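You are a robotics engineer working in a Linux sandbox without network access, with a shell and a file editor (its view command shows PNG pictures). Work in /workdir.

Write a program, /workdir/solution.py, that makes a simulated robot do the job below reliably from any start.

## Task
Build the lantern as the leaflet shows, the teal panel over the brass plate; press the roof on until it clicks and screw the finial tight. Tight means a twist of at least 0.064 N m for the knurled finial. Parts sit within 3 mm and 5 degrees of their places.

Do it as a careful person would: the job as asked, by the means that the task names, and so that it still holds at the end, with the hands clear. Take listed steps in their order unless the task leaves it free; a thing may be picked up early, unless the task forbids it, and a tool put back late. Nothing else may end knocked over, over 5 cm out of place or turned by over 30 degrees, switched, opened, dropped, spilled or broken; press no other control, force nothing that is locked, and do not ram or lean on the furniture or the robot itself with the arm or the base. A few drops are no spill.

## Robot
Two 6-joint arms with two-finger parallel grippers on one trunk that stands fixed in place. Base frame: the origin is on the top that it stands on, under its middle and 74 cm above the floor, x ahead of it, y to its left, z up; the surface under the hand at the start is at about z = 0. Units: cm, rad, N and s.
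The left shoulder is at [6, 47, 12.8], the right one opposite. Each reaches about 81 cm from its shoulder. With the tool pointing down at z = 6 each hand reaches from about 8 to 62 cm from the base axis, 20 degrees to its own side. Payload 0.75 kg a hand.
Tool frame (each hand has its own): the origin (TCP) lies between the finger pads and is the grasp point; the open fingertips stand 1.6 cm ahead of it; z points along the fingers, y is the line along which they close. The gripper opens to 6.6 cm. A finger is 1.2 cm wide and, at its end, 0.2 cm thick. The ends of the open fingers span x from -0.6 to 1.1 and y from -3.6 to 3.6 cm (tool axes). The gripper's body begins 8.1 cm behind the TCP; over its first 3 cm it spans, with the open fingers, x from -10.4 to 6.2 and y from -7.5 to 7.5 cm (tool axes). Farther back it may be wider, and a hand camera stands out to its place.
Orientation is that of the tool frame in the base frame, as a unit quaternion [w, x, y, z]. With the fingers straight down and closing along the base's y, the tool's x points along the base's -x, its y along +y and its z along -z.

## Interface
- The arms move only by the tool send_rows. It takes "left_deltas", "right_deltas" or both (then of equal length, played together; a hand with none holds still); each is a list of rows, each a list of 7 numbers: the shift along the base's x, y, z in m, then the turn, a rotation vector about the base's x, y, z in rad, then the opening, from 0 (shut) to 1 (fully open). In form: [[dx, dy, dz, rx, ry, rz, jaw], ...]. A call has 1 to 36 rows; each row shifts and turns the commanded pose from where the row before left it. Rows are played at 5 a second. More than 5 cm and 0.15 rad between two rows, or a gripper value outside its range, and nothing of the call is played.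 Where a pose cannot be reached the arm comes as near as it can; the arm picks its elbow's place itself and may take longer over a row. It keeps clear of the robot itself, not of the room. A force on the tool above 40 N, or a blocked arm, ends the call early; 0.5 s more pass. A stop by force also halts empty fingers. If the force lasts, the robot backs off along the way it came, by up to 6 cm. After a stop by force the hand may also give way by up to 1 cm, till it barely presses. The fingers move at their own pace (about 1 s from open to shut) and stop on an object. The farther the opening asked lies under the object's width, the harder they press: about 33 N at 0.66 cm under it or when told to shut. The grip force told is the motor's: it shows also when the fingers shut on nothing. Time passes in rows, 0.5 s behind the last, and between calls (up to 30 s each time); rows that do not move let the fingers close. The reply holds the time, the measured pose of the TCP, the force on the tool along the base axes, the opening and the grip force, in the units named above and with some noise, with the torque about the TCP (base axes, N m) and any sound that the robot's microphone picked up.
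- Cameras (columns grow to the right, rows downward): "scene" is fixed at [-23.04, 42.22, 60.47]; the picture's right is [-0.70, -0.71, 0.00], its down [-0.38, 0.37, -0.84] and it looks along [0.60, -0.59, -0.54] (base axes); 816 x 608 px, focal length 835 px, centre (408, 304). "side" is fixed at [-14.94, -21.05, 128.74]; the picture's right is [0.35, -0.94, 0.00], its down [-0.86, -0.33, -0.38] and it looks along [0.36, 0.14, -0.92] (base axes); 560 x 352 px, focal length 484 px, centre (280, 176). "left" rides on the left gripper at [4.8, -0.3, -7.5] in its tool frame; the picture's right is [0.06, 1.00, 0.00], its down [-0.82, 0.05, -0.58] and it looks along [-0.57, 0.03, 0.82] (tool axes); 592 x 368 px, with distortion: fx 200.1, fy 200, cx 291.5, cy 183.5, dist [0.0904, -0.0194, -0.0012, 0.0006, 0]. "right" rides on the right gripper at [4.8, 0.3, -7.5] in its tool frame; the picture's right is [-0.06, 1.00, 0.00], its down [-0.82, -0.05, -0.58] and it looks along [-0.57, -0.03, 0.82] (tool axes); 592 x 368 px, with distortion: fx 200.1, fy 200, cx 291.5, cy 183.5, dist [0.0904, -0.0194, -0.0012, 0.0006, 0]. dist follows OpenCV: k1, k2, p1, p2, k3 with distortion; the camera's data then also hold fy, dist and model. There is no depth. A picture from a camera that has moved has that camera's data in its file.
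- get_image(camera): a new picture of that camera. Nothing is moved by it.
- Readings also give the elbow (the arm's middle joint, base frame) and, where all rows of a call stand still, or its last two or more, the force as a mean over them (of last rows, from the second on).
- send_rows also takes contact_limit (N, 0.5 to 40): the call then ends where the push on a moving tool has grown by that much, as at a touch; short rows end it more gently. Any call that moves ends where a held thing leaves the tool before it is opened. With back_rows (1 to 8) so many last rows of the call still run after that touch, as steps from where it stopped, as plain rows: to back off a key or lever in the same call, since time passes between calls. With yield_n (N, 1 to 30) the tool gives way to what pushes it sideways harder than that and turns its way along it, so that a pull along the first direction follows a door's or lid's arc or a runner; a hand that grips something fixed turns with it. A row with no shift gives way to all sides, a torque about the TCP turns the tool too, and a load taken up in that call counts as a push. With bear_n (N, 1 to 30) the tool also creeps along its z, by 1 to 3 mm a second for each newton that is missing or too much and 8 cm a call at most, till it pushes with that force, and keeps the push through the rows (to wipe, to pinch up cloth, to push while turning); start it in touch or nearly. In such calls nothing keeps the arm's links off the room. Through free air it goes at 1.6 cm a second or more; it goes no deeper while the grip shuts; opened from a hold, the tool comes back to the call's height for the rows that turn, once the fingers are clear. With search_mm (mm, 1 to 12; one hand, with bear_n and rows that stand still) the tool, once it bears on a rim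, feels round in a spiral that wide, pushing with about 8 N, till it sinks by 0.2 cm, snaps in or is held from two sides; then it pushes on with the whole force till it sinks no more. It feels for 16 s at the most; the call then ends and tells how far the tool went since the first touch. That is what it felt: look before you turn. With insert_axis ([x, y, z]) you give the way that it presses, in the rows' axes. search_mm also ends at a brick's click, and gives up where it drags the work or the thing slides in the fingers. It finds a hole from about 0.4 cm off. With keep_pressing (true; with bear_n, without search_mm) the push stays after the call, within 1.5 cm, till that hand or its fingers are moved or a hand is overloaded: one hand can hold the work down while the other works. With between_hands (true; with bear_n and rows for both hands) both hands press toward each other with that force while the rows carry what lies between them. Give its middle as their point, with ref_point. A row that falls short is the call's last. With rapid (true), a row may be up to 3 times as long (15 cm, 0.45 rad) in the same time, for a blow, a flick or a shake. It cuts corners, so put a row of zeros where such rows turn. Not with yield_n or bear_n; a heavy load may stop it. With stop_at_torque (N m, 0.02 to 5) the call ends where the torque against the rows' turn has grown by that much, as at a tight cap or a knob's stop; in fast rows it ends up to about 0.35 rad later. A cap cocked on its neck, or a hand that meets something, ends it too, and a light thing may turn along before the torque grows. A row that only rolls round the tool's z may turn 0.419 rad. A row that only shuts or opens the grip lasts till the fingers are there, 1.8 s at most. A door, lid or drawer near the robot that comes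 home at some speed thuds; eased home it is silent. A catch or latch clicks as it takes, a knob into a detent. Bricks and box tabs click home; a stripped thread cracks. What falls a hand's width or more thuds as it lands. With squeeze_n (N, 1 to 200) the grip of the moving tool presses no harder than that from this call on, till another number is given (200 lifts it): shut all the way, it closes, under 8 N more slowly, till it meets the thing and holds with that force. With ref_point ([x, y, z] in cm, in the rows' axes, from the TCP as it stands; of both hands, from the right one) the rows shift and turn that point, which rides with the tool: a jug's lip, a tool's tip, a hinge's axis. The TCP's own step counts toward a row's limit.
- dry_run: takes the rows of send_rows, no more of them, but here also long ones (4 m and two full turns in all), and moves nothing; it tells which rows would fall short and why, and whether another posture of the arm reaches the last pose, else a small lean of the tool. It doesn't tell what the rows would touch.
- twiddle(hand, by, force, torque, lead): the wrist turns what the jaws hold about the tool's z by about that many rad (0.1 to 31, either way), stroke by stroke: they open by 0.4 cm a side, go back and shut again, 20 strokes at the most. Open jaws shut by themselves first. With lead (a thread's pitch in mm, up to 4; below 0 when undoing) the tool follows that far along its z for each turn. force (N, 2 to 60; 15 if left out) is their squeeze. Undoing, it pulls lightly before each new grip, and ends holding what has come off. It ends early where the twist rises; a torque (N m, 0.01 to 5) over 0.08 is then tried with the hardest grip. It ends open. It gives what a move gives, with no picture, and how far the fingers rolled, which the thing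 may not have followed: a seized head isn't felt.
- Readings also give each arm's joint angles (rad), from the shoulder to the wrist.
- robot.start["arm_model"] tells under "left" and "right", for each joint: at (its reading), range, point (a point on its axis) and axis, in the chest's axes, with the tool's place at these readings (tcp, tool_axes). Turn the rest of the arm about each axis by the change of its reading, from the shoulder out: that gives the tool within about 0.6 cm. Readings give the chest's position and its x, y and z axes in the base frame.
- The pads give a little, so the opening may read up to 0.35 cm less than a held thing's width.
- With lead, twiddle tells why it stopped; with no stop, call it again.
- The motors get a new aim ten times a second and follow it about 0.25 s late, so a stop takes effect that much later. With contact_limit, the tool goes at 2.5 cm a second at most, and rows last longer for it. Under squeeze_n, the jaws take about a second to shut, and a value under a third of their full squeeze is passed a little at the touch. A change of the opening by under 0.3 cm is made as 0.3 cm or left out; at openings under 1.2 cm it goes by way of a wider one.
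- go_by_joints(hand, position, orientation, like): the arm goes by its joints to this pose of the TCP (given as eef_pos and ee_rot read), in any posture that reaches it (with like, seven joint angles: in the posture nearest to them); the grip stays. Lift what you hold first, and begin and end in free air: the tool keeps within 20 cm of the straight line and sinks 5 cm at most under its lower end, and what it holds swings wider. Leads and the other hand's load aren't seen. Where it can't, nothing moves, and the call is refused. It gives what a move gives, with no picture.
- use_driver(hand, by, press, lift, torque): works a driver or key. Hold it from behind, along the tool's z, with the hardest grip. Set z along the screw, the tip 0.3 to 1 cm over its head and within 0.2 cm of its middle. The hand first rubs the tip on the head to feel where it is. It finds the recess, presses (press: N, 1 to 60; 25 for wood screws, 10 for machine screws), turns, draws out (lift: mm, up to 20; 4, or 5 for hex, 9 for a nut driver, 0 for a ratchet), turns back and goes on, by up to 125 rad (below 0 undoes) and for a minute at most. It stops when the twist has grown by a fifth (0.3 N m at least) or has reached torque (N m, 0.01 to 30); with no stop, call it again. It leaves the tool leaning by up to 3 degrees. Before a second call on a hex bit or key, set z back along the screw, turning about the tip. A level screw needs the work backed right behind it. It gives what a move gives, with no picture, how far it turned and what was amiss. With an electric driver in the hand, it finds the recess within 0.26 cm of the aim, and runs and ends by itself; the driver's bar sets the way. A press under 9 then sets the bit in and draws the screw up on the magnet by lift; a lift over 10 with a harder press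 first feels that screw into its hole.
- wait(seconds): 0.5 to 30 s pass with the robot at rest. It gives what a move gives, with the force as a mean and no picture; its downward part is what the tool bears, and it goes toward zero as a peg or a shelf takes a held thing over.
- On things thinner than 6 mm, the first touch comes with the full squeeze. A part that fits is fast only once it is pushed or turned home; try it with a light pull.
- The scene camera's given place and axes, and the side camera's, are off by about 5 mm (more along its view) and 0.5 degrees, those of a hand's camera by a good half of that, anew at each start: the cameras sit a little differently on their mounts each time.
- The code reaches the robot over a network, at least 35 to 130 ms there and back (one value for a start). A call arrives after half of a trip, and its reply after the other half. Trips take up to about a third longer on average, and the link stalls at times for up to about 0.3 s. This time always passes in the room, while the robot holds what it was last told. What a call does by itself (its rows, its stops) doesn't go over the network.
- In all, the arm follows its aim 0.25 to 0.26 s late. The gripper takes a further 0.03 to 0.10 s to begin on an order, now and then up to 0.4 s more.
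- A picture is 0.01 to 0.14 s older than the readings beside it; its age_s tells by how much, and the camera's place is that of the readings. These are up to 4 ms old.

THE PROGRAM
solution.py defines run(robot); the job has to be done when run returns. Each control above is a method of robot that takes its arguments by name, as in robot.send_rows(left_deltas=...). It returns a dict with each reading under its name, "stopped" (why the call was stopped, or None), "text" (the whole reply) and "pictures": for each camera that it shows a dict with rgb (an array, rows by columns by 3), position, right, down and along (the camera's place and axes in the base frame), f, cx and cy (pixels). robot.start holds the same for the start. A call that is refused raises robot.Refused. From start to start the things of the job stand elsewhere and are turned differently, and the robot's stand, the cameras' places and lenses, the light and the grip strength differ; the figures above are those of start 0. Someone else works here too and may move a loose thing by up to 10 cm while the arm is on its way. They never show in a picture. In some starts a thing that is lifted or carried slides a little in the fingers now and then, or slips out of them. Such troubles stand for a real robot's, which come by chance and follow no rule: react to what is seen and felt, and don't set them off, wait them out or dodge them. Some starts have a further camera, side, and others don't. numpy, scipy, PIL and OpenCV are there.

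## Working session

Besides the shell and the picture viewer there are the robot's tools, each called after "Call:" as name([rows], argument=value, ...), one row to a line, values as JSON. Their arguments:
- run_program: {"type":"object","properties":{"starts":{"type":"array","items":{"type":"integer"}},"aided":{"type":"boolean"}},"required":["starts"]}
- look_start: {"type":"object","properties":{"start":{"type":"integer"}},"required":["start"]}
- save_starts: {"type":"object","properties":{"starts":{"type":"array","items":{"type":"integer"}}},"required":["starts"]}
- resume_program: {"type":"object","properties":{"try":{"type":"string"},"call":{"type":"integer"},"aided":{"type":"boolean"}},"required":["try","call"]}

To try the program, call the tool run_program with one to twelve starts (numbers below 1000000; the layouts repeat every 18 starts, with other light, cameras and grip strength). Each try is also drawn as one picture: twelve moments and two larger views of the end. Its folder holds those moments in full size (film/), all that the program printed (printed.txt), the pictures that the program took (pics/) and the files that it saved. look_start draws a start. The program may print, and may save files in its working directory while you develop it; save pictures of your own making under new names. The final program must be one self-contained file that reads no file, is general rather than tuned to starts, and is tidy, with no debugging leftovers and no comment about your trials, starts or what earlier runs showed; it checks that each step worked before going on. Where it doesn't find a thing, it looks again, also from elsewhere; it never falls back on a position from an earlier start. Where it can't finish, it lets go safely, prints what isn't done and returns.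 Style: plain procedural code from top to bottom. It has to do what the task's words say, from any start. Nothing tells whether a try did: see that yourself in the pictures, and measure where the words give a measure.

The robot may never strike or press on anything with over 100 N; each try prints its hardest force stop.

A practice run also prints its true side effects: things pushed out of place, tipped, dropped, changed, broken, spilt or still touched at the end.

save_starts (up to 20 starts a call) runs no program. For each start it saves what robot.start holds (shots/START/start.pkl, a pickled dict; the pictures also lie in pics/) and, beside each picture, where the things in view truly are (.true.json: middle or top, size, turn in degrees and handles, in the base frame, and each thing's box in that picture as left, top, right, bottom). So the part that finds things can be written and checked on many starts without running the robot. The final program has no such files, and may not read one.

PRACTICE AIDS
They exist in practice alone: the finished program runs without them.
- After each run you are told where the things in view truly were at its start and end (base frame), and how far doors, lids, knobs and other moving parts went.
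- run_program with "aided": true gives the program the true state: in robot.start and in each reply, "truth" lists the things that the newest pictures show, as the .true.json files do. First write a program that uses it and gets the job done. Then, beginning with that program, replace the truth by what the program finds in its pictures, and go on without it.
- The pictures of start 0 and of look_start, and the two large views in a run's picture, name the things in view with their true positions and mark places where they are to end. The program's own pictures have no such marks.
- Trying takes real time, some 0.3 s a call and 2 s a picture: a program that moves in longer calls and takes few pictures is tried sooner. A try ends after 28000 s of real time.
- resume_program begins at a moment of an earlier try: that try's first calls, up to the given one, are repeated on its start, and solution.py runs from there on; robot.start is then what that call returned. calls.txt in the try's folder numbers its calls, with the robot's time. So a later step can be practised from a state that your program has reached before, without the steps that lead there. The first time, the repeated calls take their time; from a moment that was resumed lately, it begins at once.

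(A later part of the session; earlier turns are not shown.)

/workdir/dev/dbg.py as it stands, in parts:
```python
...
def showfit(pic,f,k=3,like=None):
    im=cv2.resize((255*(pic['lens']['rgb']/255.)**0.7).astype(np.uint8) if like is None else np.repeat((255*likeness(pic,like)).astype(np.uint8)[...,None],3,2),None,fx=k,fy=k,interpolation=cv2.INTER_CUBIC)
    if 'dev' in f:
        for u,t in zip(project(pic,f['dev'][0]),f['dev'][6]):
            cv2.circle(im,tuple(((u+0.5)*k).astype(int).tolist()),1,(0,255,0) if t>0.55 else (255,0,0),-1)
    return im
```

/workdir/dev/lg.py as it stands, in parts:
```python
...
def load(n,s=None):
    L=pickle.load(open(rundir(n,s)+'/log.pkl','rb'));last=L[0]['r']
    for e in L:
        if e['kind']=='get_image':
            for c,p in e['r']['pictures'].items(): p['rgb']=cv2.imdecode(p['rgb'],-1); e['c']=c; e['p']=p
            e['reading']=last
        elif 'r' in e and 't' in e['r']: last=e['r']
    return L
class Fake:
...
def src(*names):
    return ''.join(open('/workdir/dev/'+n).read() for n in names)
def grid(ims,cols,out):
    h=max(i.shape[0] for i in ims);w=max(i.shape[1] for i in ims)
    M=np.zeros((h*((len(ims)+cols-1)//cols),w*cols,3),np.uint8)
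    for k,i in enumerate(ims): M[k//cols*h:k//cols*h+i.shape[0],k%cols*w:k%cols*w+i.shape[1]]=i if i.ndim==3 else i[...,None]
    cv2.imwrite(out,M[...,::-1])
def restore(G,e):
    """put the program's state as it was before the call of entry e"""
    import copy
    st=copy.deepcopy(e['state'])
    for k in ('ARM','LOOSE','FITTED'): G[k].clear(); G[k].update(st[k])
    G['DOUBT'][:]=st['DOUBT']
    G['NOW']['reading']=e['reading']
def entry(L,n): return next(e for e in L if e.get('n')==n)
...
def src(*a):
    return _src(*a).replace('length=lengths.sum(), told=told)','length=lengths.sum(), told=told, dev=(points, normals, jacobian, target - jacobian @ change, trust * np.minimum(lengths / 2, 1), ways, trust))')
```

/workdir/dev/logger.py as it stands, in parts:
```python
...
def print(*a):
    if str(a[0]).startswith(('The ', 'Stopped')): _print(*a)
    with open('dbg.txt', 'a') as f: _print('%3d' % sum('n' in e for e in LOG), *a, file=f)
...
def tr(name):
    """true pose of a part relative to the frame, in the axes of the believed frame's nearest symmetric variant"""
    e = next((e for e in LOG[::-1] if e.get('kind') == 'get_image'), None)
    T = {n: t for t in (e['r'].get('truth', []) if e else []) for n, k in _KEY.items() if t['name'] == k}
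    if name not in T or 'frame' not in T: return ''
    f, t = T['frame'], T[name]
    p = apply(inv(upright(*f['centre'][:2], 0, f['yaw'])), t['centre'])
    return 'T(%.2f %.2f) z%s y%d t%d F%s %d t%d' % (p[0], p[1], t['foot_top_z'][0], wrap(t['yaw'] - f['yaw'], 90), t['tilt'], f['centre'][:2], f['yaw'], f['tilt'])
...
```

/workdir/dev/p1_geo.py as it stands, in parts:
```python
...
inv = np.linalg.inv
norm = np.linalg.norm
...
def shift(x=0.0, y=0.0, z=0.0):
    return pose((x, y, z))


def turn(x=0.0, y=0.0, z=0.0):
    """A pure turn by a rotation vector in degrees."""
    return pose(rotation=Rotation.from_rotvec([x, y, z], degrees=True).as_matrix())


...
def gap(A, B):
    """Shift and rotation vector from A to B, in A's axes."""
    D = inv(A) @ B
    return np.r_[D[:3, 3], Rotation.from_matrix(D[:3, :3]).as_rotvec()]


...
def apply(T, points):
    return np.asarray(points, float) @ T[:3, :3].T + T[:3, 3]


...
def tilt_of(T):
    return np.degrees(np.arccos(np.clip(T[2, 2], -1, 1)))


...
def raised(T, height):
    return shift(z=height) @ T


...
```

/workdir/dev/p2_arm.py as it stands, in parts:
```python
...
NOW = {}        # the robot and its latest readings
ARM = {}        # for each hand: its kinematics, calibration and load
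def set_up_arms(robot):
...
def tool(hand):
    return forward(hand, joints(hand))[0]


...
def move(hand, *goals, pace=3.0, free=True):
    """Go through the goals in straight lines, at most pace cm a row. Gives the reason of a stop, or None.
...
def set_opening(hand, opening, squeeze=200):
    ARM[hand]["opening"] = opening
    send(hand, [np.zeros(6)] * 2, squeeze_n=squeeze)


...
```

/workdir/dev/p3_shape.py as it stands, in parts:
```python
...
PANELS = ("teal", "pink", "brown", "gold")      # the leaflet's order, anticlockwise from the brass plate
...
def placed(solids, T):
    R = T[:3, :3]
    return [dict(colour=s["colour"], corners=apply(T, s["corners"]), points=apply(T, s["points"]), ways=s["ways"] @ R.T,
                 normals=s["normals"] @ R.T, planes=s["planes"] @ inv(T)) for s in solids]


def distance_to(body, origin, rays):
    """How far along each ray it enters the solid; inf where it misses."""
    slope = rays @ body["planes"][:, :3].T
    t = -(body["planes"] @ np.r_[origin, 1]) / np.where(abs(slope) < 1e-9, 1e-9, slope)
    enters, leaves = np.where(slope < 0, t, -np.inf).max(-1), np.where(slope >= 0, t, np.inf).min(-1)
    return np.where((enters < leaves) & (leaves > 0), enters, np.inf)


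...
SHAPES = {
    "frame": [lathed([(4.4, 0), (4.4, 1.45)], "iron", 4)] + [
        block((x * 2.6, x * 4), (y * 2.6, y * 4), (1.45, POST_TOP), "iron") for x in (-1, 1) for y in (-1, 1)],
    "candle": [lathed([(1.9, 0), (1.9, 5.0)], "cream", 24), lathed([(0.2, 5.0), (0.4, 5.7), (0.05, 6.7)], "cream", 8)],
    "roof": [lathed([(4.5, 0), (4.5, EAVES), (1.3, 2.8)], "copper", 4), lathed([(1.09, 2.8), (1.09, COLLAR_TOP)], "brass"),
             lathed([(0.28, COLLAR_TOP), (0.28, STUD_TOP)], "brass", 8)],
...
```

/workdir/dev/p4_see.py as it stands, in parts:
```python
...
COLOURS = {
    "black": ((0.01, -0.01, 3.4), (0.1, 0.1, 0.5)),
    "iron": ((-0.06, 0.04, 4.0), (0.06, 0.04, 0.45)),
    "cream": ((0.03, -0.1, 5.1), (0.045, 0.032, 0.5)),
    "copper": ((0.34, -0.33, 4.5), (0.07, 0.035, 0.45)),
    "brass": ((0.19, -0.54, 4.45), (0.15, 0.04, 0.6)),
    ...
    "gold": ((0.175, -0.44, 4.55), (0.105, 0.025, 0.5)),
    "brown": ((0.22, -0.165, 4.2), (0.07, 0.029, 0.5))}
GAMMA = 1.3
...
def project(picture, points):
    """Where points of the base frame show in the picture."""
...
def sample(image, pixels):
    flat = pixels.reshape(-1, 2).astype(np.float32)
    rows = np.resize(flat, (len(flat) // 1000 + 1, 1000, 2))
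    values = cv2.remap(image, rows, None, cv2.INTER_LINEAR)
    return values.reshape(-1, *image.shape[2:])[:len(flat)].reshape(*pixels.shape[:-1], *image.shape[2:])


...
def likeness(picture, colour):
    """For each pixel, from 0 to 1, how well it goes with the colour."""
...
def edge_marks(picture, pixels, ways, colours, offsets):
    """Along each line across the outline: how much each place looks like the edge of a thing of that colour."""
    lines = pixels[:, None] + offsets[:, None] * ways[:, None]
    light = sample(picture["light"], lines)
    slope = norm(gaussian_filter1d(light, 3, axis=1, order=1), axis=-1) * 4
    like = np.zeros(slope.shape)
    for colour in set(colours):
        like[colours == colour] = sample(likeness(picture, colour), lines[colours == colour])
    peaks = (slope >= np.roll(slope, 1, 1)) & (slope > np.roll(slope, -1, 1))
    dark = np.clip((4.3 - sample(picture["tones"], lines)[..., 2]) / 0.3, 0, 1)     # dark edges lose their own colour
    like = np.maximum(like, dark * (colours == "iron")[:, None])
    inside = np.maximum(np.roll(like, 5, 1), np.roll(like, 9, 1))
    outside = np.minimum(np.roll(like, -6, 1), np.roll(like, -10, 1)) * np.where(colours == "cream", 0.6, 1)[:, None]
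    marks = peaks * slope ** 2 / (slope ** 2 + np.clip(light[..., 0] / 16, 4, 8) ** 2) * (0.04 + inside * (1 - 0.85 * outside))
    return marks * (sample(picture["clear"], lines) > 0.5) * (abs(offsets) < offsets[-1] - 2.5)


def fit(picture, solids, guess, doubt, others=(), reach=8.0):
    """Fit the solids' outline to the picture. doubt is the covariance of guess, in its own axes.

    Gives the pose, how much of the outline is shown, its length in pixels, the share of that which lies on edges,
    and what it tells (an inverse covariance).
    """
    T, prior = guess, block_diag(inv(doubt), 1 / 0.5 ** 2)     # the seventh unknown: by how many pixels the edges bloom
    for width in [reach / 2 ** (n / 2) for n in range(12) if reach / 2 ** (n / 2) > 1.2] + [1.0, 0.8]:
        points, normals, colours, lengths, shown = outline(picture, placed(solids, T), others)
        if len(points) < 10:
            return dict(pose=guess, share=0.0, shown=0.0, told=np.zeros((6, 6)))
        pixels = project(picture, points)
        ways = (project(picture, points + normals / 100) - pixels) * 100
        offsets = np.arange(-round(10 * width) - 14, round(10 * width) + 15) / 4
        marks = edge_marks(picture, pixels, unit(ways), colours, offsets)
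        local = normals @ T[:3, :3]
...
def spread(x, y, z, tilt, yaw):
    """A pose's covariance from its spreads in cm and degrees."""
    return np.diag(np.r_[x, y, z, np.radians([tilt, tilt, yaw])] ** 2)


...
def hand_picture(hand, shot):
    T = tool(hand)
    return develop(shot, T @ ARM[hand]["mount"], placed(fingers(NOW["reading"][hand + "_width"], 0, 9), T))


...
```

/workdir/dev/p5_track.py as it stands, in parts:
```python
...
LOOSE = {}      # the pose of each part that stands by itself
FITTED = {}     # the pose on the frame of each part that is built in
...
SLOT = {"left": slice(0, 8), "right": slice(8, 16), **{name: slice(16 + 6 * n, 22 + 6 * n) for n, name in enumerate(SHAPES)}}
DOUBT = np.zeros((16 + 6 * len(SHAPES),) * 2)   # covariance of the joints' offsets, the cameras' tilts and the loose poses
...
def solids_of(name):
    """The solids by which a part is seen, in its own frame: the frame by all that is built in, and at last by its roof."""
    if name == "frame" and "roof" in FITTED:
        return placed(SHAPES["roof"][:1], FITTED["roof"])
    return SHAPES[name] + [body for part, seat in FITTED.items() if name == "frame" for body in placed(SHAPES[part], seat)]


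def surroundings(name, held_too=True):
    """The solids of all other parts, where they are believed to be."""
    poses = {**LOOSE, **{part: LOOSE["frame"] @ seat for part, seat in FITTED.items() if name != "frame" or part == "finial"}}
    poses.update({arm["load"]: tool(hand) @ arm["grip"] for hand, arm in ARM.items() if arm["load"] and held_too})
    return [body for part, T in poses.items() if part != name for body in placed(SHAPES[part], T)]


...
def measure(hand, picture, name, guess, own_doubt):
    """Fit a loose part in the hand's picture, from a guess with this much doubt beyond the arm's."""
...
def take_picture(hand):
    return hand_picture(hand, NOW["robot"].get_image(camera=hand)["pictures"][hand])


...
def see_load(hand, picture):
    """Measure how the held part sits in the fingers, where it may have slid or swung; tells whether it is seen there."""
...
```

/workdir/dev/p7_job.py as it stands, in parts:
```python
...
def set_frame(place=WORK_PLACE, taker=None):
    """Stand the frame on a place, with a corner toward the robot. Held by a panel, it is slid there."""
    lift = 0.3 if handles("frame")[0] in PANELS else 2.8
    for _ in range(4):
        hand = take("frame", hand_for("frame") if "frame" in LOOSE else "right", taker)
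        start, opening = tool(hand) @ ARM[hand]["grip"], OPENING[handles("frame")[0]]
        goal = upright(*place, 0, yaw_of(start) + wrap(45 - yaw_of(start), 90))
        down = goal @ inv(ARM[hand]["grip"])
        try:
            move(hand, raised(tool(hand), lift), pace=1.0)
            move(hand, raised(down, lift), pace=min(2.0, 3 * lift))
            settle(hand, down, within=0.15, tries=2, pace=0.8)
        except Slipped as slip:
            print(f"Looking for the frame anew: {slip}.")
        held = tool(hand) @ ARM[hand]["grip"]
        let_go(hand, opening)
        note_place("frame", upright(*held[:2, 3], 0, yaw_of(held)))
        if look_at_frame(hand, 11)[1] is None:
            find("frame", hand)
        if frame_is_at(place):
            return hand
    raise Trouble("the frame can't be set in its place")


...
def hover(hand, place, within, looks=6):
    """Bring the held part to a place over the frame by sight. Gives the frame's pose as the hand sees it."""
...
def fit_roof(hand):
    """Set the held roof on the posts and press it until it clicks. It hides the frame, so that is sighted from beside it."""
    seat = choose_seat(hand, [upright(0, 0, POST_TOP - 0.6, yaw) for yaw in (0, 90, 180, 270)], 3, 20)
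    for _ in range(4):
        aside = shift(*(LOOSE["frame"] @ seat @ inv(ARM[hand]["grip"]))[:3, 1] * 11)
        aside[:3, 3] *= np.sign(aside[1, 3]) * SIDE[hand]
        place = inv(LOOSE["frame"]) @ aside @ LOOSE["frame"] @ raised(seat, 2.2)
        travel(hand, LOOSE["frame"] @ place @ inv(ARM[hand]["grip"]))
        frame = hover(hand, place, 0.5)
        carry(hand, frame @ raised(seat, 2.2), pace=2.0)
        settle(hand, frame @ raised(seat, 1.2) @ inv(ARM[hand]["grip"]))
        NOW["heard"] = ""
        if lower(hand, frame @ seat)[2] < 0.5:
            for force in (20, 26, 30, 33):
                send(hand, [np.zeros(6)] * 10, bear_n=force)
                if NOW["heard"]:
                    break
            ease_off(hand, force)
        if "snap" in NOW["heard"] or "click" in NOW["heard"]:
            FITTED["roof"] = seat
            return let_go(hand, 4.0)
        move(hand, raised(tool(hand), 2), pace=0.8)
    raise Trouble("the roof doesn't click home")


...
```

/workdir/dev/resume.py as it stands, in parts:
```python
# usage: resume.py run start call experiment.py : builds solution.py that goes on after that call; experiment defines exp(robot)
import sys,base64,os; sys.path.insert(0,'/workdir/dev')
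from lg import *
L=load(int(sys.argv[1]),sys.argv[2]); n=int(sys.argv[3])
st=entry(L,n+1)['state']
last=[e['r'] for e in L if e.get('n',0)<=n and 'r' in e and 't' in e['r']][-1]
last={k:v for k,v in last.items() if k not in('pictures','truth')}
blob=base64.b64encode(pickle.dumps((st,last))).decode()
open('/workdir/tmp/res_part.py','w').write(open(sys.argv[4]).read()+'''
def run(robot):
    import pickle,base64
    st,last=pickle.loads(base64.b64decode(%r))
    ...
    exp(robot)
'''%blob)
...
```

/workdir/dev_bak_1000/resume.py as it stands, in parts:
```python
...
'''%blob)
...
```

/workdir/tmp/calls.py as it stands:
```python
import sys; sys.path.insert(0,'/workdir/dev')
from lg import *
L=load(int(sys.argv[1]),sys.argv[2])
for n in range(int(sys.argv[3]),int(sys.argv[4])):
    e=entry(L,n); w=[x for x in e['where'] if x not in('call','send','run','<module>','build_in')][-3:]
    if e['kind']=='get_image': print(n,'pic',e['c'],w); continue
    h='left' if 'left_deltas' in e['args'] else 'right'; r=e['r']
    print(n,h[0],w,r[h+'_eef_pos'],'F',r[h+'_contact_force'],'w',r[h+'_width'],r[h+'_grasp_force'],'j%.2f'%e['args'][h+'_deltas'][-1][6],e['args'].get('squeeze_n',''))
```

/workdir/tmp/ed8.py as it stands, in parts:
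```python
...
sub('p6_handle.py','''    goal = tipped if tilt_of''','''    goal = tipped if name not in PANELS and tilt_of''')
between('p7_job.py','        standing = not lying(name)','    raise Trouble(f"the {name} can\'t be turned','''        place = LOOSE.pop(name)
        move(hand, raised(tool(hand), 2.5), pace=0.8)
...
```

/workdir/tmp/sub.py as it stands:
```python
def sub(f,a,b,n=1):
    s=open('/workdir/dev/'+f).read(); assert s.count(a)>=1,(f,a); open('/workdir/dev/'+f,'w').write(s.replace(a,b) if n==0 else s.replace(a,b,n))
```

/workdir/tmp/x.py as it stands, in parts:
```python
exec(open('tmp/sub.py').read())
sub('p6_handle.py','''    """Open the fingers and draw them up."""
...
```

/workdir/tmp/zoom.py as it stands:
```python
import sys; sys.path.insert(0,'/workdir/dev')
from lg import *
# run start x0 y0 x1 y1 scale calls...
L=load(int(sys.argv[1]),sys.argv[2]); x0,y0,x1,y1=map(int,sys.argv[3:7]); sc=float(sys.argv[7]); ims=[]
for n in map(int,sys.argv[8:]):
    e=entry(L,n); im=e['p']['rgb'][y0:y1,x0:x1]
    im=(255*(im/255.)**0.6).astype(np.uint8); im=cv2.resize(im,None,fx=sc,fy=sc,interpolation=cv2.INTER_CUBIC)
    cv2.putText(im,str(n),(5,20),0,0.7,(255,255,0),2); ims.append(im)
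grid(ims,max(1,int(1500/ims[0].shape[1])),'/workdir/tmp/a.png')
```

View /workdir/tmp/a.png

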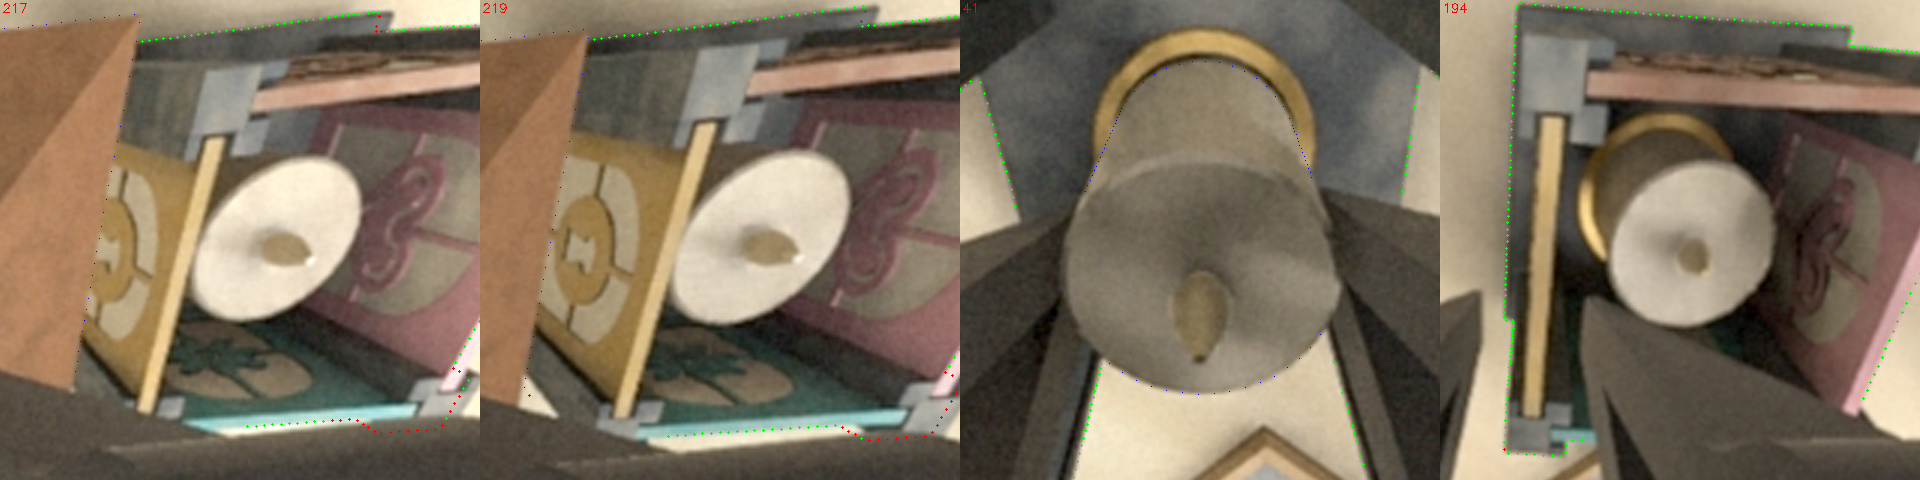

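```bash
cd /workdir && cat > tmp/r1.py <<'E'
import sys; sys.path.insert(0,'dev')
from lg import *
exec(src('p1_geo.py','p2_arm.py','p3_shape.py','p4_see.py','p5_track.py','dbg.py'))
import os
if not os.path.exists('tmp/roofpics.pkl'):
    S=[]
    for d in sorted(glob.glob('runs/052_*')+glob.glob('runs/064_*')+glob.glob('runs/033_*')):
        L=load(int(d[5:8]),d.split('start')[1])
        es=[e for e in L if e['kind']=='get_image' and 'hover' in e['where'] and any(a['load']=='roof' for a in e['state']['ARM'].values())]
        st={k:v for k,v in L[0]['r'].items() if k!='pictures'}
        S+=[(d[5:],st,e) for e in es[:2]]
    pickle.dump(S,open('tmp/roofpics.pkl','wb'))
S=pickle.load(open('tmp/roofpics.pkl','rb'))
out=[]
for d,st,e in S:
    set_up_arms(Fake(st)); restore(globals(),e); h=e['c']
    pic=hand_picture(h,e['p']); see_load(h,pic); T=LOOSE['frame']
    D=DOUBT[SLOT['frame'],SLOT['frame']]+spread(.25,.25,0,0,1.5)
    f=measure(h,pic,'frame',T,D)
    side=tool(h)[:3,1]
    alts=[fit(pic,solids_of('frame'),shift(*side*s)@f['pose'],f['doubt'],surroundings('frame'),2.0) for s in(-0.3,0.3)]
    b=max(alts,key=lambda a:a['share'])
    out.append('%s:%d %.2f d%.2f|%.2f %.2f'%(d[-3:],e['n'],f['share'],(f['pose']-T)[:3,3]@side,b['share'],(b['pose']-f['pose'])[:3,3]@side))
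for i in range(0,len(out),4): print('   '.join(out[i:i+4]))
E
python tmp/r1.py
```

```text
t48:170 0.96 d-0.02|0.96 0.01   t50:232 0.97 d-0.07|0.97 0.01   t50:234 0.97 d-0.10|0.97 0.04   t51:191 0.95 d0.11|0.95 0.03
t52:199 0.99 d0.08|0.99 0.01   t53:170 0.98 d-0.08|0.97 0.02   t53:179 0.98 d0.03|0.98 0.02   t61:172 0.99 d-0.02|0.99 0.02
t62:170 0.97 d0.02|0.98 0.01   t72:164 0.97 d-0.04|0.97 0.01   t72:166 0.91 d-0.07|0.91 0.01   t73:168 0.92 d0.01|0.92 0.02
t73:170 0.96 d-0.01|0.96 0.01   t75:164 0.98 d-0.16|0.98 0.00   t75:166 0.99 d-0.03|0.99 0.03   100:225 0.97 d0.11|0.97 0.01
101:158 0.91 d0.12|0.91 0.01   101:165 0.88 d0.12|0.88 0.00   102:177 0.98 d-0.04|0.98 -0.00   103:206 0.98 d0.04|0.98 0.00
104:314 0.92 d-0.01|0.92 0.02   105:201 0.96 d0.12|0.96 0.02   105:203 0.98 d-0.00|0.96 0.02   106:177 0.93 d0.20|0.93 -0.01
107:177 0.95 d-0.09|0.95 -0.01   107:179 0.96 d0.08|0.96 0.01   108:169 0.96 d-0.05|0.95 0.02   109:184 0.95 d0.06|0.95 0.00
110:201 0.92 d0.15|0.92 -0.00   111:179 0.98 d0.11|0.98 0.01   112:194 0.95 d0.16|0.94 0.02   113:226 0.97 d0.20|0.97 0.02
113:228 0.96 d-0.03|0.96 -0.00   114:203 0.92 d0.06|0.92 0.00   115:193 0.95 d0.10|0.95 0.01   115:195 0.96 d0.09|0.96 0.01
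116:340 0.97 d0.08|0.97 0.02   117:171 0.91 d-0.03|0.90 0.01   118:172 0.96 d-0.03|0.96 0.00   119:217 0.72 d-0.39|0.73 -0.03
119:219 0.78 d-0.01|0.94 0.33   120:165 0.96 d0.12|0.96 0.02   121:206 0.97 d-0.04|0.97 0.01   121:208 0.97 d0.03|0.97 0.01
123:176 0.88 d0.19|0.88 0.02   123:178 0.83 d-0.17|0.93 0.32
```

```bash
cd /workdir && python - <<'E'
exec(open('tmp/sub.py').read())
sub('p4_see.py','''def fit(picture, solids, guess, doubt, others=(), reach=8.0):
    """Fit the solids' outline to the picture. doubt is the covariance of guess, in its own axes.
''','''def fit(picture, solids, guess, doubt, others=(), reach=8.0, start=None):
    """Fit the solids' outline to the picture, from start or else from guess. doubt is the covariance of guess, in its own axes.
''')
sub('p4_see.py','''    T, prior = guess, block_diag(inv(doubt), 1 / 0.5 ** 2)     # the seventh unknown: by how many pixels the edges bloom
''','''    T = guess if start is None else start
    prior = block_diag(inv(doubt), 1 / 0.5 ** 2)     # the seventh unknown: by how many pixels the edges bloom
''')
E
cat > tmp/r2.py <<'E'
import sys; sys.path.insert(0,'dev')
from lg import *
exec(src('p1_geo.py','p2_arm.py','p3_shape.py','p4_see.py','p5_track.py','dbg.py'))
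import os
if not os.path.exists('tmp/lowpics.pkl'):
    S=[];tot=0
    for d in sorted(glob.glob('runs/052_*')+glob.glob('runs/064_*')):
        L=load(int(d[5:8]),d.split('start')[1]); st={k:v for k,v in L[0]['r'].items() if k!='pictures'}
        set_up_arms(Fake(st))
        for e in L:
            if e['kind']=='get_image' and ('hover' in e['where'] or 'leave' in e['where']) and 'roof' not in e['state']['FITTED']:
                restore(globals(),e); h=e['c']; pic=hand_picture(h,e['p']); tot+=1
                if ARM[h]['load']: see_load(h,pic)
                f=measure(h,pic,'frame',LOOSE['frame'],DOUBT[SLOT['frame'],SLOT['frame']]+spread(.25,.25,0,0,1.5))
                if f['share']<0.9: S.append((d[5:],st,e))
    pickle.dump(S,open('tmp/lowpics.pkl','wb')); print(tot,len(S))
S=pickle.load(open('tmp/lowpics.pkl','rb'))
out=[]
for d,st,e in S:
    set_up_arms(Fake(st)); restore(globals(),e); h=e['c']
    pic=hand_picture(h,e['p']); T=LOOSE['frame']
    if ARM[h]['load']: see_load(h,pic)
    D=DOUBT[SLOT['frame'],SLOT['frame']]+spread(.25,.25,0,0,1.5)
    f=measure(h,pic,'frame',T,D)
    starts=[T]+[f['pose']@turn(z=a)@shift(x=.4)@turn(z=-a) for a in (0,90,180,270)]
    alts=[fit(pic,solids_of('frame'),T,f['doubt'],surroundings('frame'),2.0,s) for s in starts]
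    i=int(np.argmax([a['share'] for a in alts])); b=alts[i]
    if b['share']>f['share']+0.025 or f['share']<0.8: out.append('%s:%d %-5s %.2f d%.2f|%d %.2f d%.2f'%(d[-3:],e['n'],ARM[h]['load'],f['share'],norm((f['pose']-T)[:3,3]),i,b['share'],norm((b['pose']-T)[:3,3])))
for i in range(0,len(out),3): print('   '.join(out[i:i+3]))
E
python tmp/r2.py
```

```text
701 107
104:96 teal  0.78 d0.09|3 0.78 d0.09   104:98 teal  0.73 d0.07|3 0.74 d0.07   104:106 teal  0.78 d0.05|1 0.78 d0.05
104:108 teal  0.74 d0.05|1 0.75 d0.05   104:126 teal  0.77 d0.14|4 0.77 d0.14   104:130 teal  0.74 d0.08|0 0.74 d0.08
105:123 brown 0.79 d0.05|3 0.80 d0.05   105:127 brown 0.70 d0.06|0 0.70 d0.06   105:135 brown 0.76 d0.05|4 0.76 d0.05
105:137 brown 0.79 d0.05|2 0.80 d0.05   105:139 brown 0.78 d0.05|3 0.78 d0.05   119:217 roof  0.72 d0.45|0 0.65 d0.25
119:219 roof  0.78 d0.03|3 0.94 d0.32   123:178 roof  0.83 d0.17|3 0.93 d0.14
```

```bash
cd /workdir && cat > tmp/r3.py <<'E'
import sys; sys.path.insert(0,'dev')
from lg import *
exec(src('p1_geo.py','p2_arm.py','p3_shape.py','p4_see.py','p5_track.py','dbg.py'))
S=pickle.load(open('tmp/lowpics.pkl','rb')); ims=[]
for d,st,e in S:
  if (d[-3:],e['n']) in (('119',217),('105',127)):
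    set_up_arms(Fake(st)); restore(globals(),e); h=e['c']
    pic=hand_picture(h,e['p']); T=LOOSE['frame']; see_load(h,pic)
    D=DOUBT[SLOT['frame'],SLOT['frame']]+spread(.25,.25,0,0,1.5)
    f=measure(h,pic,'frame',T,D)
    if d[-3:]=='119':
        for s in (0,0.15,0.3):
            b=fit(pic,solids_of('frame'),T,f['doubt'],surroundings('frame'),2.0,shift(*tool(h)[:3,1]*s)@T); print(s,b['share'],gap(T,b['pose']),(b['pose']-T)[:3,3]@tool(h)[:3,1])
        ims.append(showfit(pic,b,2)[:420,600:1184]); ims.append(showfit(pic,f,2)[:420,600:1184])
    else: ims.append(showfit(pic,f,2)[:420,300:884])
grid(ims,3,'tmp/a.png')
E
python tmp/r3.py
```

```text
0 0.646011255963973 [0.11 0.22 0.03 0.   0.   0.  ] -0.1115881599253842
0.15 0.6332217958201624 [0.11 0.22 0.03 0.   0.   0.  ] -0.10984768754633392
0.3 0.5030255380708861 [-0.14  0.21  0.07  0.    0.   -0.  ] 0.1393405942951115
```

View /workdir/tmp/a.png

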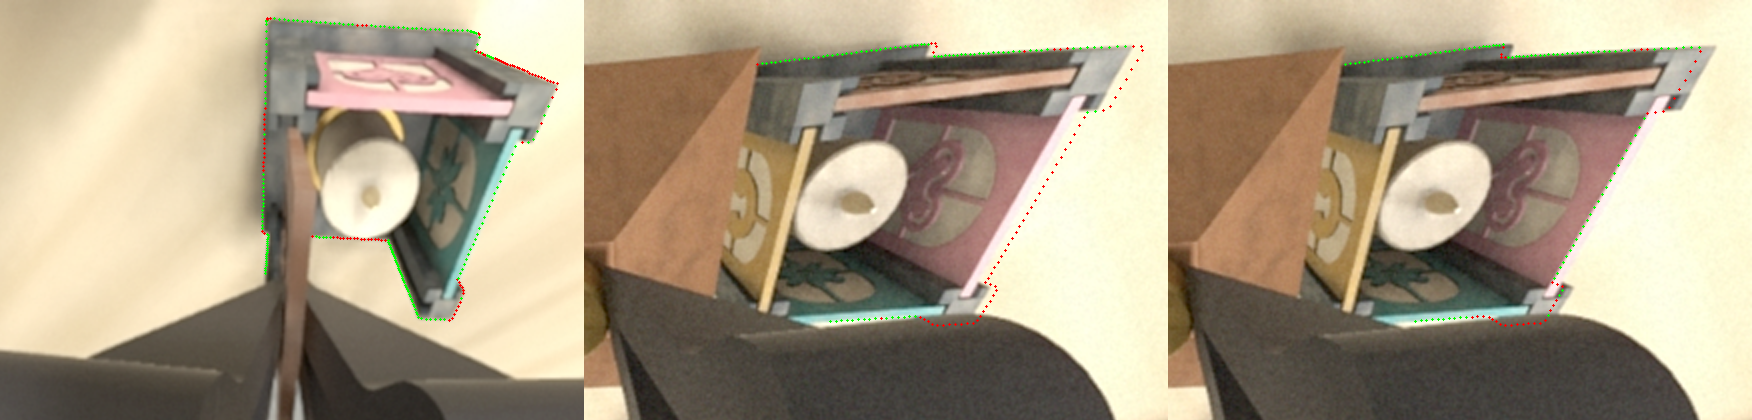

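```bash
cd /workdir && cat > tmp/r4.py <<'E'
import sys; sys.path.insert(0,'dev')
from lg import *
exec(src('p1_geo.py','p2_arm.py','p3_shape.py','p4_see.py','p5_track.py','dbg.py'))
S=pickle.load(open('tmp/roofpics.pkl','rb')); R=[];P={n:[] for n in PANELS};TB=[]
for d,st,e in S:
    set_up_arms(Fake(st)); restore(globals(),e); h=e['c']
    pic=hand_picture(h,e['p']); see_load(h,pic); T=LOOSE['frame']
    f=measure(h,pic,'frame',T,DOUBT[SLOT['frame'],SLOT['frame']]+spread(.25,.25,0,0,1.5))
    if f['share']<0.85: continue
    eye=pic['pose'][:3,3]; roof=placed(SHAPES['roof'],tool(h)@ARM[h]['grip'])
    def tone(p):
        p=np.array([p]); u=project(pic,p)
        if sample(pic['clear'],u)[0]>.99 and not any(distance_to(b,eye,p-eye)[0]<1 for b in roof): return sample(pic['tones'],u)[0]
    R+=[t for x in(-1,1) for y in(-1,1) if (t:=tone(apply(f['pose'],(3.6*x,3.6*y,9.6)))) is not None]
    for n in PANELS:
        if (t:=tone(apply(f['pose']@FITTED[n],(0,0,7.9)))) is not None: P[n].append(t)
    if (t:=tone(apply(f['pose'],(0,0,0))+tool(h)[:3,0]*9)) is not None: TB.append(t)
for n,v in [('post',R),('table',TB)]+list(P.items()):
    v=np.array(v); print(n,len(v),v.mean(0),v.std(0),np.percentile(v,[3,97],axis=0).ravel())
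E
python tmp/r4.py
```

```text
post 135 [-0.06  0.04  4.84] [0.01 0.01 0.13] [-0.08  0.01  4.58 -0.04  0.07  5.08]/workdir/tmp/r4.py:19: RuntimeWarning: Mean of empty slice.
  v=np.array(v); print(n,len(v),v.mean(0),v.std(0),np.percentile(v,[3,97],axis=0).ravel())
numpy/_core/_methods.py:144: RuntimeWarning: invalid value encountered in scalar divide
  ret = ret.dtype.type(ret / rcount)
numpy/_core/_methods.py:222: RuntimeWarning: Degrees of freedom <= 0 for slice
  ret = _var(a, axis=axis, dtype=dtype, out=out, ddof=ddof,
numpy/_core/_methods.py:180: RuntimeWarning: invalid value encountered in divide
  arrmean = um.true_divide(arrmean, div, out=arrmean,
numpy/_core/_methods.py:214: RuntimeWarning: invalid value encountered in scalar divide
  ret = ret.dtype.type(ret / rcount)
Traceback (most recent call last):
  File "/workdir/tmp/r4.py", line 19, in <module>
    v=np.array(v); print(n,len(v),v.mean(0),v.std(0),np.percentile(v,[3,97],axis=0).ravel())
                                                     ~~~~~~~~~~~~~^^^^^^^^^^^^^^^^^
IndexError: index -1 is out of bounds for axis 0 with size 0
```

```bash
cd /workdir && sed -i "s/\[('post',R),('table',TB)\]/[('post',R)]/" tmp/r4.py && sed -i "s/^    if f\['share'\]<0.85: continue/    if f['share']<0.85: f['pose']=T/" tmp/r4.py && cat >> tmp/r4.py <<'E'
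v=np.array(P['pink']); print(v[np.argsort(v[:,2])][-8:])
E
python tmp/r4.py 2>&1 | tail -13
```

```text
post 144 [-0.06  0.04  4.85] [0.01 0.01 0.14] [-0.08  0.01  4.58 -0.04  0.07  5.12]
teal 46 [-0.5   0.06  5.16] [0.06 0.02 0.17] [-0.58  0.02  4.83 -0.39  0.08  5.42]
pink 46 [0.25 0.11 5.2 ] [0.07 0.02 0.17] [0.09 0.07 4.98 0.32 0.16 5.46]
brown 46 [ 0.23 -0.13  4.88] [0.02 0.02 0.15] [ 0.2  -0.18  4.56  0.27 -0.1   5.1 ]
gold 46 [ 0.16 -0.42  5.19] [0.03 0.05 0.17] [ 0.09 -0.54  4.9   0.21 -0.36  5.42]
[[ 0.23  0.13  5.34]
 [ 0.25  0.09  5.35]
 [ 0.14  0.12  5.36]
 [ 0.22  0.14  5.38]
 [ 0.16  0.16  5.4 ]
 [ 0.17  0.09  5.43]
 [ 0.07  0.16  5.47]
 [-0.01  0.12  5.49]]
```

```bash
cd /workdir && cat > tmp/r5.py <<'E'
import sys; sys.path.insert(0,'dev')
from lg import *
import os
if not os.path.exists('tmp/framepics.pkl'):
    S=[]
    for d in sorted(glob.glob('runs/052_*')+glob.glob('runs/064_*')):
        L=load(int(d[5:8]),d.split('start')[1]); st={k:v for k,v in L[0]['r'].items() if k!='pictures'}
        es=[e for e in L if e['kind']=='get_image' and 'frame' in e['state']['LOOSE'] and 'roof' not in e['state']['FITTED']]
        S+=[('early',d[5:],st,e) for e in es if e['n']<22 and ('line_up' in e['where'] or 'look_at_frame' in e['where'])][:4:3]
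        S+=[('hover',d[5:],st,e) for e in es if 'hover' in e['where']][::5]
    S+=[('low',*s) for s in pickle.load(open('tmp/lowpics.pkl','rb'))[::2]]+[('roof',*s) for s in pickle.load(open('tmp/roofpics.pkl','rb'))]
    pickle.dump(S,open('tmp/framepics.pkl','wb'))
S=pickle.load(open('tmp/framepics.pkl','rb'))
exec(src('p1_geo.py','p2_arm.py','p3_shape.py','p4_see.py','p5_track.py','dbg.py'))
res=[]
for k,d,st,e in S:
    set_up_arms(Fake(st)); restore(globals(),e); h=e['c']
    pic=hand_picture(h,e['p']); T=LOOSE['frame']
    if ARM[h]['load']: see_load(h,pic)
    f=measure(h,pic,'frame',T,DOUBT[SLOT['frame'],SLOT['frame']]+spread(.25,.25,0,0,1.5))
    res.append((k,d[-3:],e['n'],f['share'],f['pose'][:3,3],norm((f['pose']-T)[:2,3])))
if len(sys.argv)>1: pickle.dump(res,open('tmp/r5base.pkl','wb'))
B=pickle.load(open('tmp/r5base.pkl','rb'))
for k in ('early','hover','low','roof'):
    a=[(r,b) for r,b in zip(res,B) if r[0]==k]
    s=np.array([r[3] for r,b in a]); m=np.array([norm(r[4]-b[4]) for r,b in a])
    print(k,len(a),'share mean %.3f min %.2f (base %.3f %.2f)'%(s.mean(),s.min(),np.mean([b[3] for r,b in a]),min(b[3] for r,b in a)),'shift mean %.3f'%m.mean(),'innov %.3f base %.3f'%(np.median([r[5] for r,b in a]),np.median([b[5] for r,b in a])),[(r[1],r[2],round(float(r[3]),2),round(float(b[3]),2),round(float(norm(r[4]-b[4])),2)) for r,b in a if norm(r[4]-b[4])>0.08 or r[3]<b[3]-0.06][:8])
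E
python tmp/r5.py base >/dev/null; python - <<'E'
exec(open('tmp/sub.py').read())
sub('p4_see.py','''    "brown": ((0.22, -0.165, 4.2), (0.07, 0.029, 0.5))}''','''    "brown": ((0.22, -0.165, 4.2), (0.07, 0.029, 0.5)),
    "lit iron": ((-0.06, 0.04, 4.9), (0.06, 0.04, 0.25)),
    "lit pink": ((0.15, 0.13, 5.35), (0.1, 0.035, 0.2))}''')
sub('p4_see.py','''        like[colours == colour] = sample(likeness(picture, colour), lines[colours == colour])
''','''        tones = [tone for tone in (colour, "lit " + colour) if tone in COLOURS]
        like[colours == colour] = np.max([sample(likeness(picture, tone), lines[colours == colour]) for tone in tones], axis=0)
''')
E
python tmp/r5.py
```

```text
early 48 share mean 0.947 min 0.86 (base 0.945 0.77) shift mean 0.002 innov 0.093 base 0.093 []
hover 126 share mean 0.940 min 0.78 (base 0.934 0.74) shift mean 0.002 innov 0.064 base 0.063 [('121', 55, 0.86, 0.93, 0.0)]
low 54 share mean 0.872 min 0.77 (base 0.849 0.72) shift mean 0.013 innov 0.065 base 0.064 [('119', 217, 0.85, 0.72, 0.27), ('123', 178, 0.97, 0.83, 0.31)]
roof 46 share mean 0.951 min 0.85 (base 0.942 0.72) shift mean 0.022 innov 0.116 base 0.114 [('119', 217, 0.85, 0.72, 0.27), ('119', 219, 0.95, 0.78, 0.33), ('123', 178, 0.97, 0.83, 0.31)]
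```

```bash
cd /workdir && python - <<'E'
exec(open('tmp/sub.py').read())
sub('p4_see.py','''def fit(picture, solids, guess, doubt, others=(), reach=8.0, start=None):
    """Fit the solids' outline to the picture, from start or else from guess. doubt is the covariance of guess, in its own axes.
''','''def fit(picture, solids, guess, doubt, others=(), reach=8.0):
    """Fit the solids' outline to the picture. doubt is the covariance of guess, in its own axes.
''')
sub('p4_see.py','''    T = guess if start is None else start
    prior = block_diag(inv(doubt), 1 / 0.5 ** 2)     # the seventh unknown: by how many pixels the edges bloom
''','''    T, prior = guess, block_diag(inv(doubt), 1 / 0.5 ** 2)     # the seventh unknown: by how many pixels the edges bloom
''')
sub('p7_job.py','''    for _ in range(4):
        aside = shift(*(LOOSE["frame"] @ seat @ inv(ARM[hand]["grip"]))[:3, 1] * 11)
''','''    for away, x, y in ((11, 0, 0), (13, 0, 0), (11, 0, 0.25), (11, 0, -0.25), (11, 0.25, 0), (11, -0.25, 0)):
        aside = shift(*(LOOSE["frame"] @ seat @ inv(ARM[hand]["grip"]))[:3, 1] * away)
''')
sub('p7_job.py','''        frame = hover(hand, place, 0.5)
''','''        frame = hover(hand, place, 0.5) @ shift(x, y)
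''')
sub('p7_job.py','''[2] < 0.5:
            for force in (20, 26, 30, 33):''','''[2] < 0.45:
            for force in (20, 26, 30, 30):''')
E
sed -n '/pink gripped/,$p' runs/064_start122/dbg.txt | cut -c1-150; python tmp/calls.py 64 122 112 158 | grep -v pic
```

```text
 88 pink gripped left 0.2
 93   hover [-0.05 -0.01 -0.16] grip [0.37 0.03 6.64] 
 95   lower [-0.3   0.29  0.4 ] 
102   hover [-0.06  0.05 -0.08] grip [0.38 0.02 6.64] 
104   lower [-0.15  0.04 -0.6 ] 
108   lower [-0.02  0.01 -0.21] 
114   left pink [ 0.   -0.08 -0.03] 
123 brown gripped left 0.2
128   hover [-0.11 -0.05 -0.16] grip [0.47 0.   6.81] 
130   lower [0.03 0.12 0.01] 
134   lower [0.52 0.6  1.9 ] 
137   load unseen
139    [call 139 send_rows stopped: stopped in row 8 (left hand): the force on the tool passed its limit at 40 N (the readings are from after the stop
143   squared [-1.44  0.   -0.2 ] score 0.79
148   squared [-1.68  0.   -0.  ] score 0.80
153   squared [-1.52  0.   -0.  ] score 0.82
157 Beginning the step anew: the brown panel doesn't sit square in the fingers.
159 brown missed left 2.42
177 brown missed left 2.4
179 brown missed left 2.4
262 Stopped: the brown isn't to be found. Not done: fitting the brown, fitting the gold, fitting the roof, fitting the finial, tightening the finial.
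112 l ['leave', 'let_go', 'set_opening'] [14.2, -3.46, 7.19] F [0.8, -8.9, 2.0] w 1.78 0.1 j0.27 200
113 l ['leave', 'let_go', 'move'] [14.32, -3.3, 10.4] F [-0.3, -0.5, -2.4] w 1.78 0.0 j0.27 
115 l ['line_up', 'travel', 'move'] [45.15, 14.49, 13.06] F [-1.2, 1.2, -1.0] w 2.38 0.0 j0.36 
117 l ['grip_part', 'line_up', 'move'] [41.82, 14.81, 10.75] F [6.2, -3.8, 0.2] w 2.38 0.0 j0.36 
119 l ['grip_part', 'line_up', 'move'] [41.52, 14.86, 11.3] F [5.3, -3.2, 1.0] w 2.38 0.0 j0.36 
121 l ['grip_part', 'settle', 'move'] [41.45, 14.86, 7.29] F [4.8, -4.5, 0.7] w 2.38 0.1 j0.36 
122 l ['grip_part', 'settle', 'move'] [41.66, 14.77, 7.35] F [5.2, -3.1, 0.9] w 2.38 0.1 j0.36 
123 l ['g', 'grip_part', 'set_opening'] [41.62, 14.77, 7.23] F [8.8, -8.3, 2.9] w 0.2 28.9 j0.00 200
125 l ['fit_panel', 'travel', 'move'] [18.46, -3.33, 18.4] F [0.7, -4.4, 1.4] w 0.2 28.8 j0.00 
127 l ['hover', 'carry', 'move'] [18.48, -3.29, 17.04] F [-1.0, 6.9, -2.6] w 0.2 28.2 j0.00 
129 l ['lower', 'carry', 'move'] [18.36, -3.53, 16.06] F [0.9, 0.5, -1.5] w 0.2 28.6 j0.00 
131 l ['fit_panel', 'set_opening'] [18.32, -3.51, 16.09] F [0.6, 0.1, -0.6] w 0.27 2.9 j0.00 2.0
132 l ['fit_panel', 'carry', 'move'] [18.87, -3.1, 14.29] F [-2.5, 1.5, 0.4] w 0.29 2.5 j0.00 
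133 l ['fit_panel', 'runs_free', 'set_opening'] [18.92, -3.15, 14.25] F [2.3, -12.3, 8.9] w 0.2 28.6 j0.00 200
134 l ['lower', 'carry', 'move'] [19.13, -3.17, 13.98] F [2.4, -12.9, 19.2] w 0.2 28.1 j0.00 
135 l ['fit_panel', 'runs_free', 'set_opening'] [19.11, -3.12, 13.94] F [2.2, -10.8, 16.8] w 0.2 29.0 j0.00 200
136 l ['fit_panel', 'move'] [19.06, -3.18, 18.16] F [-1.7, 4.4, -4.8] w 0.2 28.8 j0.00 
138 l ['stand_aside', 'travel', 'move'] [13.49, 19.8, 8.99] F [0.8, -3.6, 4.4] w 0.2 29.2 j0.00 
139 l ['stand_aside', 'carry', 'move'] [13.46, 19.73, 7.51] F [-1.1, 3.8, -1.7] w 0.2 28.4 j0.00 
140 l ['fit_panel', 'square_panel', 'set_opening'] [13.46, 19.76, 7.53] F [0.4, -2.2, 1.2] w 1.29 0.0 j0.20 200
141 l ['square_panel', 'settle', 'move'] [13.44, 20.1, 6.59] F [0.9, -1.7, -1.1] w 1.29 0.4 j0.20 
142 l ['fit_panel', 'square_panel', 'set_opening'] [13.44, 20.09, 6.6] F [-1.1, 0.5, 0.0] w 1.19 28.7 j0.00 200
144 l ['fit_panel', 'square_panel', 'set_opening'] [13.42, 20.07, 6.62] F [-0.1, -2.1, -2.8] w 1.3 1.1 j0.20 200
145 l ['square_panel', 'settle', 'move'] [13.58, 18.79, 6.62] F [-0.8, 6.9, -0.5] w 1.33 1.6 j0.20 
146 l ['square_panel', 'settle', 'move'] [13.46, 18.66, 6.42] F [0.2, 4.4, -0.2] w 1.33 1.7 j0.20 
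147 l ['fit_panel', 'square_panel', 'set_opening'] [13.46, 18.63, 6.44] F [-1.1, 5.2, 0.4] w 1.27 28.0 j0.00 200
149 l ['fit_panel', 'square_panel', 'set_opening'] [13.48, 18.62, 6.44] F [0.8, -0.4, 0.5] w 1.32 1.5 j0.20 200
150 l ['square_panel', 'settle', 'move'] [13.29, 17.0, 6.53] F [-0.7, 4.5, -4.8] w 1.32 28.4 j0.20 
151 l ['square_panel', 'settle', 'move'] [13.43, 16.91, 6.54] F [1.0, -2.5, -2.6] w 1.32 29.1 j0.20 
152 l ['fit_panel', 'square_panel', 'set_opening'] [13.43, 16.9, 6.54] F [1.5, -2.1, -4.0] w 1.32 29.0 j0.00 200
154 l ['fit_panel', 'square_panel', 'set_opening'] [13.42, 16.88, 6.54] F [0.2, -4.6, 1.8] w 1.32 28.9 j0.20 200
155 l ['fit_panel', 'square_panel', 'move'] [11.5, 17.02, 6.5] F [-0.8, 3.1, -5.2] w 1.3 29.0 j0.20 
156 l ['square_panel', 'let_go', 'set_opening'] [11.55, 16.98, 6.51] F [1.0, 1.4, -1.4] w 2.42 0.0 j0.36 200
157 l ['square_panel', 'let_go', 'move'] [11.56, 17.0, 11.01] F [-0.9, 0.3, -3.4] w 2.42 0.0 j0.36 
```

```bash
cd /workdir && python tmp/zoom.py 64 122 150 0 450 260 1.4 128 130 137 143; python tmp/calls.py 64 122 124 124; python - <<'E'
import sys; sys.path.insert(0,'dev')
from lg import *
L=load(64,'122')
for n in range(128,140):
    e=entry(L,n)
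    if e['kind']!='get_image': print(n,e['r']['left_moment'],e['r']['left_contact_force'],e['r']['left_joint angles'], [l for l in e['r']['text'].split('\n') if 'hardest' in l or 'heard' in l])
E
```

```text
129 [0.13, 0.08, -0.05] [0.9, 0.5, -1.5] [1.388, 0.689, 0.0, 0.761, -0.154, 1.765, 2.185] []
131 [0.2, 0.1, 0.02] [0.6, 0.1, -0.6] [1.389, 0.689, 0.0, 0.761, -0.154, 1.768, 2.189] []
132 [-0.19, -0.05, -0.04] [-2.5, 1.5, 0.4] [1.321, 0.56, 0.0, 1.037, -0.003, 1.508, 2.131] []
133 [0.3, 0.14, 0.01] [2.3, -12.3, 8.9] [1.321, 0.56, 0.0, 1.038, -0.005, 1.503, 2.129] []
134 [0.06, 0.23, -0.06] [2.4, -12.9, 19.2] [1.318, 0.538, 0.0, 1.087, -0.005, 1.447, 2.129] []
135 [0.0, 0.2, -0.03] [2.2, -10.8, 16.8] [1.318, 0.538, 0.0, 1.089, -0.005, 1.447, 2.129] []
136 [-0.03, 0.01, 0.01] [-1.7, 4.4, -4.8] [1.318, 0.546, 0.0, 0.932, -0.002, 1.597, 2.135] []
138 [0.35, 0.1, 0.08] [0.8, -3.6, 4.4] [1.382, 0.127, 0.0, 1.951, -0.113, 1.47, -0.148] []
139 [-0.41, 0.06, 0.03] [-1.1, 3.8, -1.7] [1.389, 0.14, 0.0, 1.986, -0.122, 1.401, -0.134] ['stops so far: 1, the hardest at 40 N']
```

View /workdir/tmp/a.png

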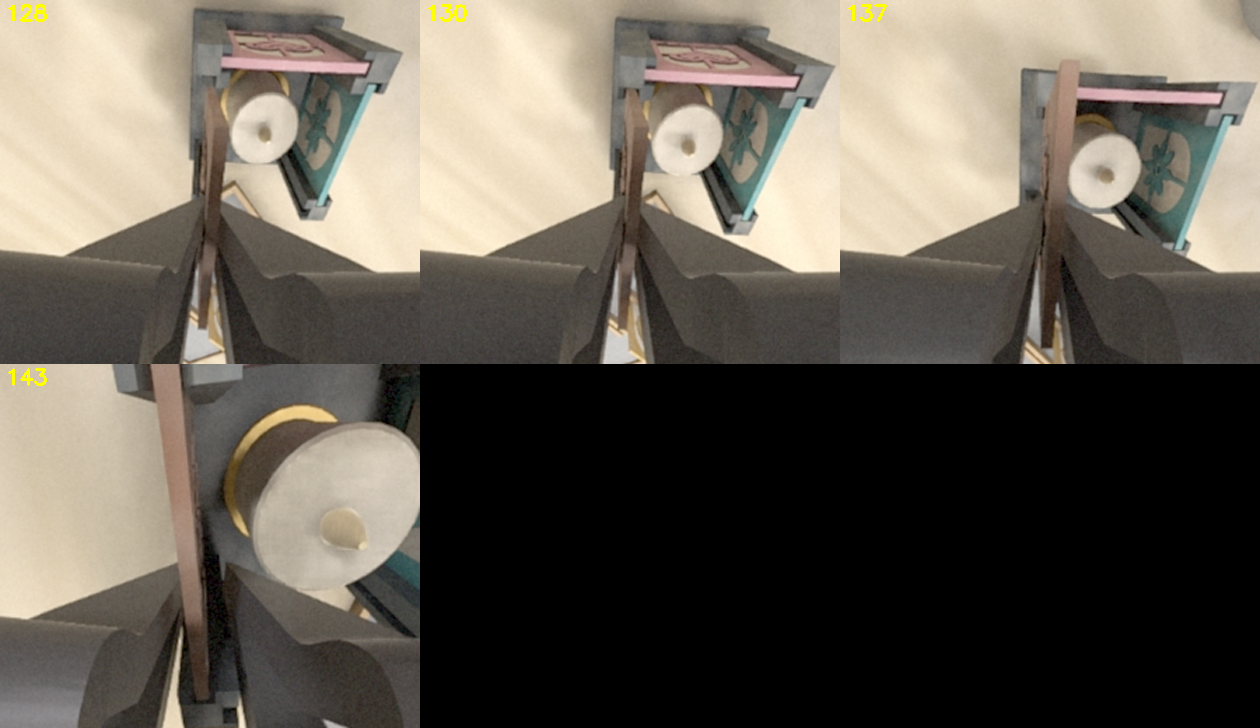

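```bash
cd /workdir; cat > tmp/e8.py <<'E'
def exp(robot):
    NOW['heard']=''
    h='left'; arm=ARM[h]; name=arm['load']
    def show(t):
        p=take_picture(h); print(t,tool(h)[:3,3].round(2),NOW['reading']['left_contact_force'],NOW['reading']['left_width'],tr(name)); return p
    show('jam')
    jam=tool(h)
    move(h,raised(jam,4.2),pace=0.8)
    p=show('up')
    for up in (0,2,4.2):
        f=fit(p,solids_of('frame'),raised(LOOSE['frame'],up),spread(1,1,1,6,4),surroundings('frame'),14)
        print(up,f['share'],f['shown'],f['pose'][:3,3],tilt_of(f['pose']))
    move(h,jam,pace=0.8)
    show('down')
    arm['load']=None
    set_opening(h,1.3)
    show('open')
    move(h,jam@shift(x=-2.6),pace=0.8)
    set_opening(h,0)
    show('regrip')
    move(h,raised(jam@shift(x=-2.6),-2.5),pace=0.5,free=False)
    show('pushed')
    move(h,tool(h))
    set_opening(h,1.3)
    show('open')
    move(h,raised(jam,1),pace=0.8)
    show('back')
E
python dev/resume.py 64 122 135 tmp/e8.py
```

```text
(no output)
```

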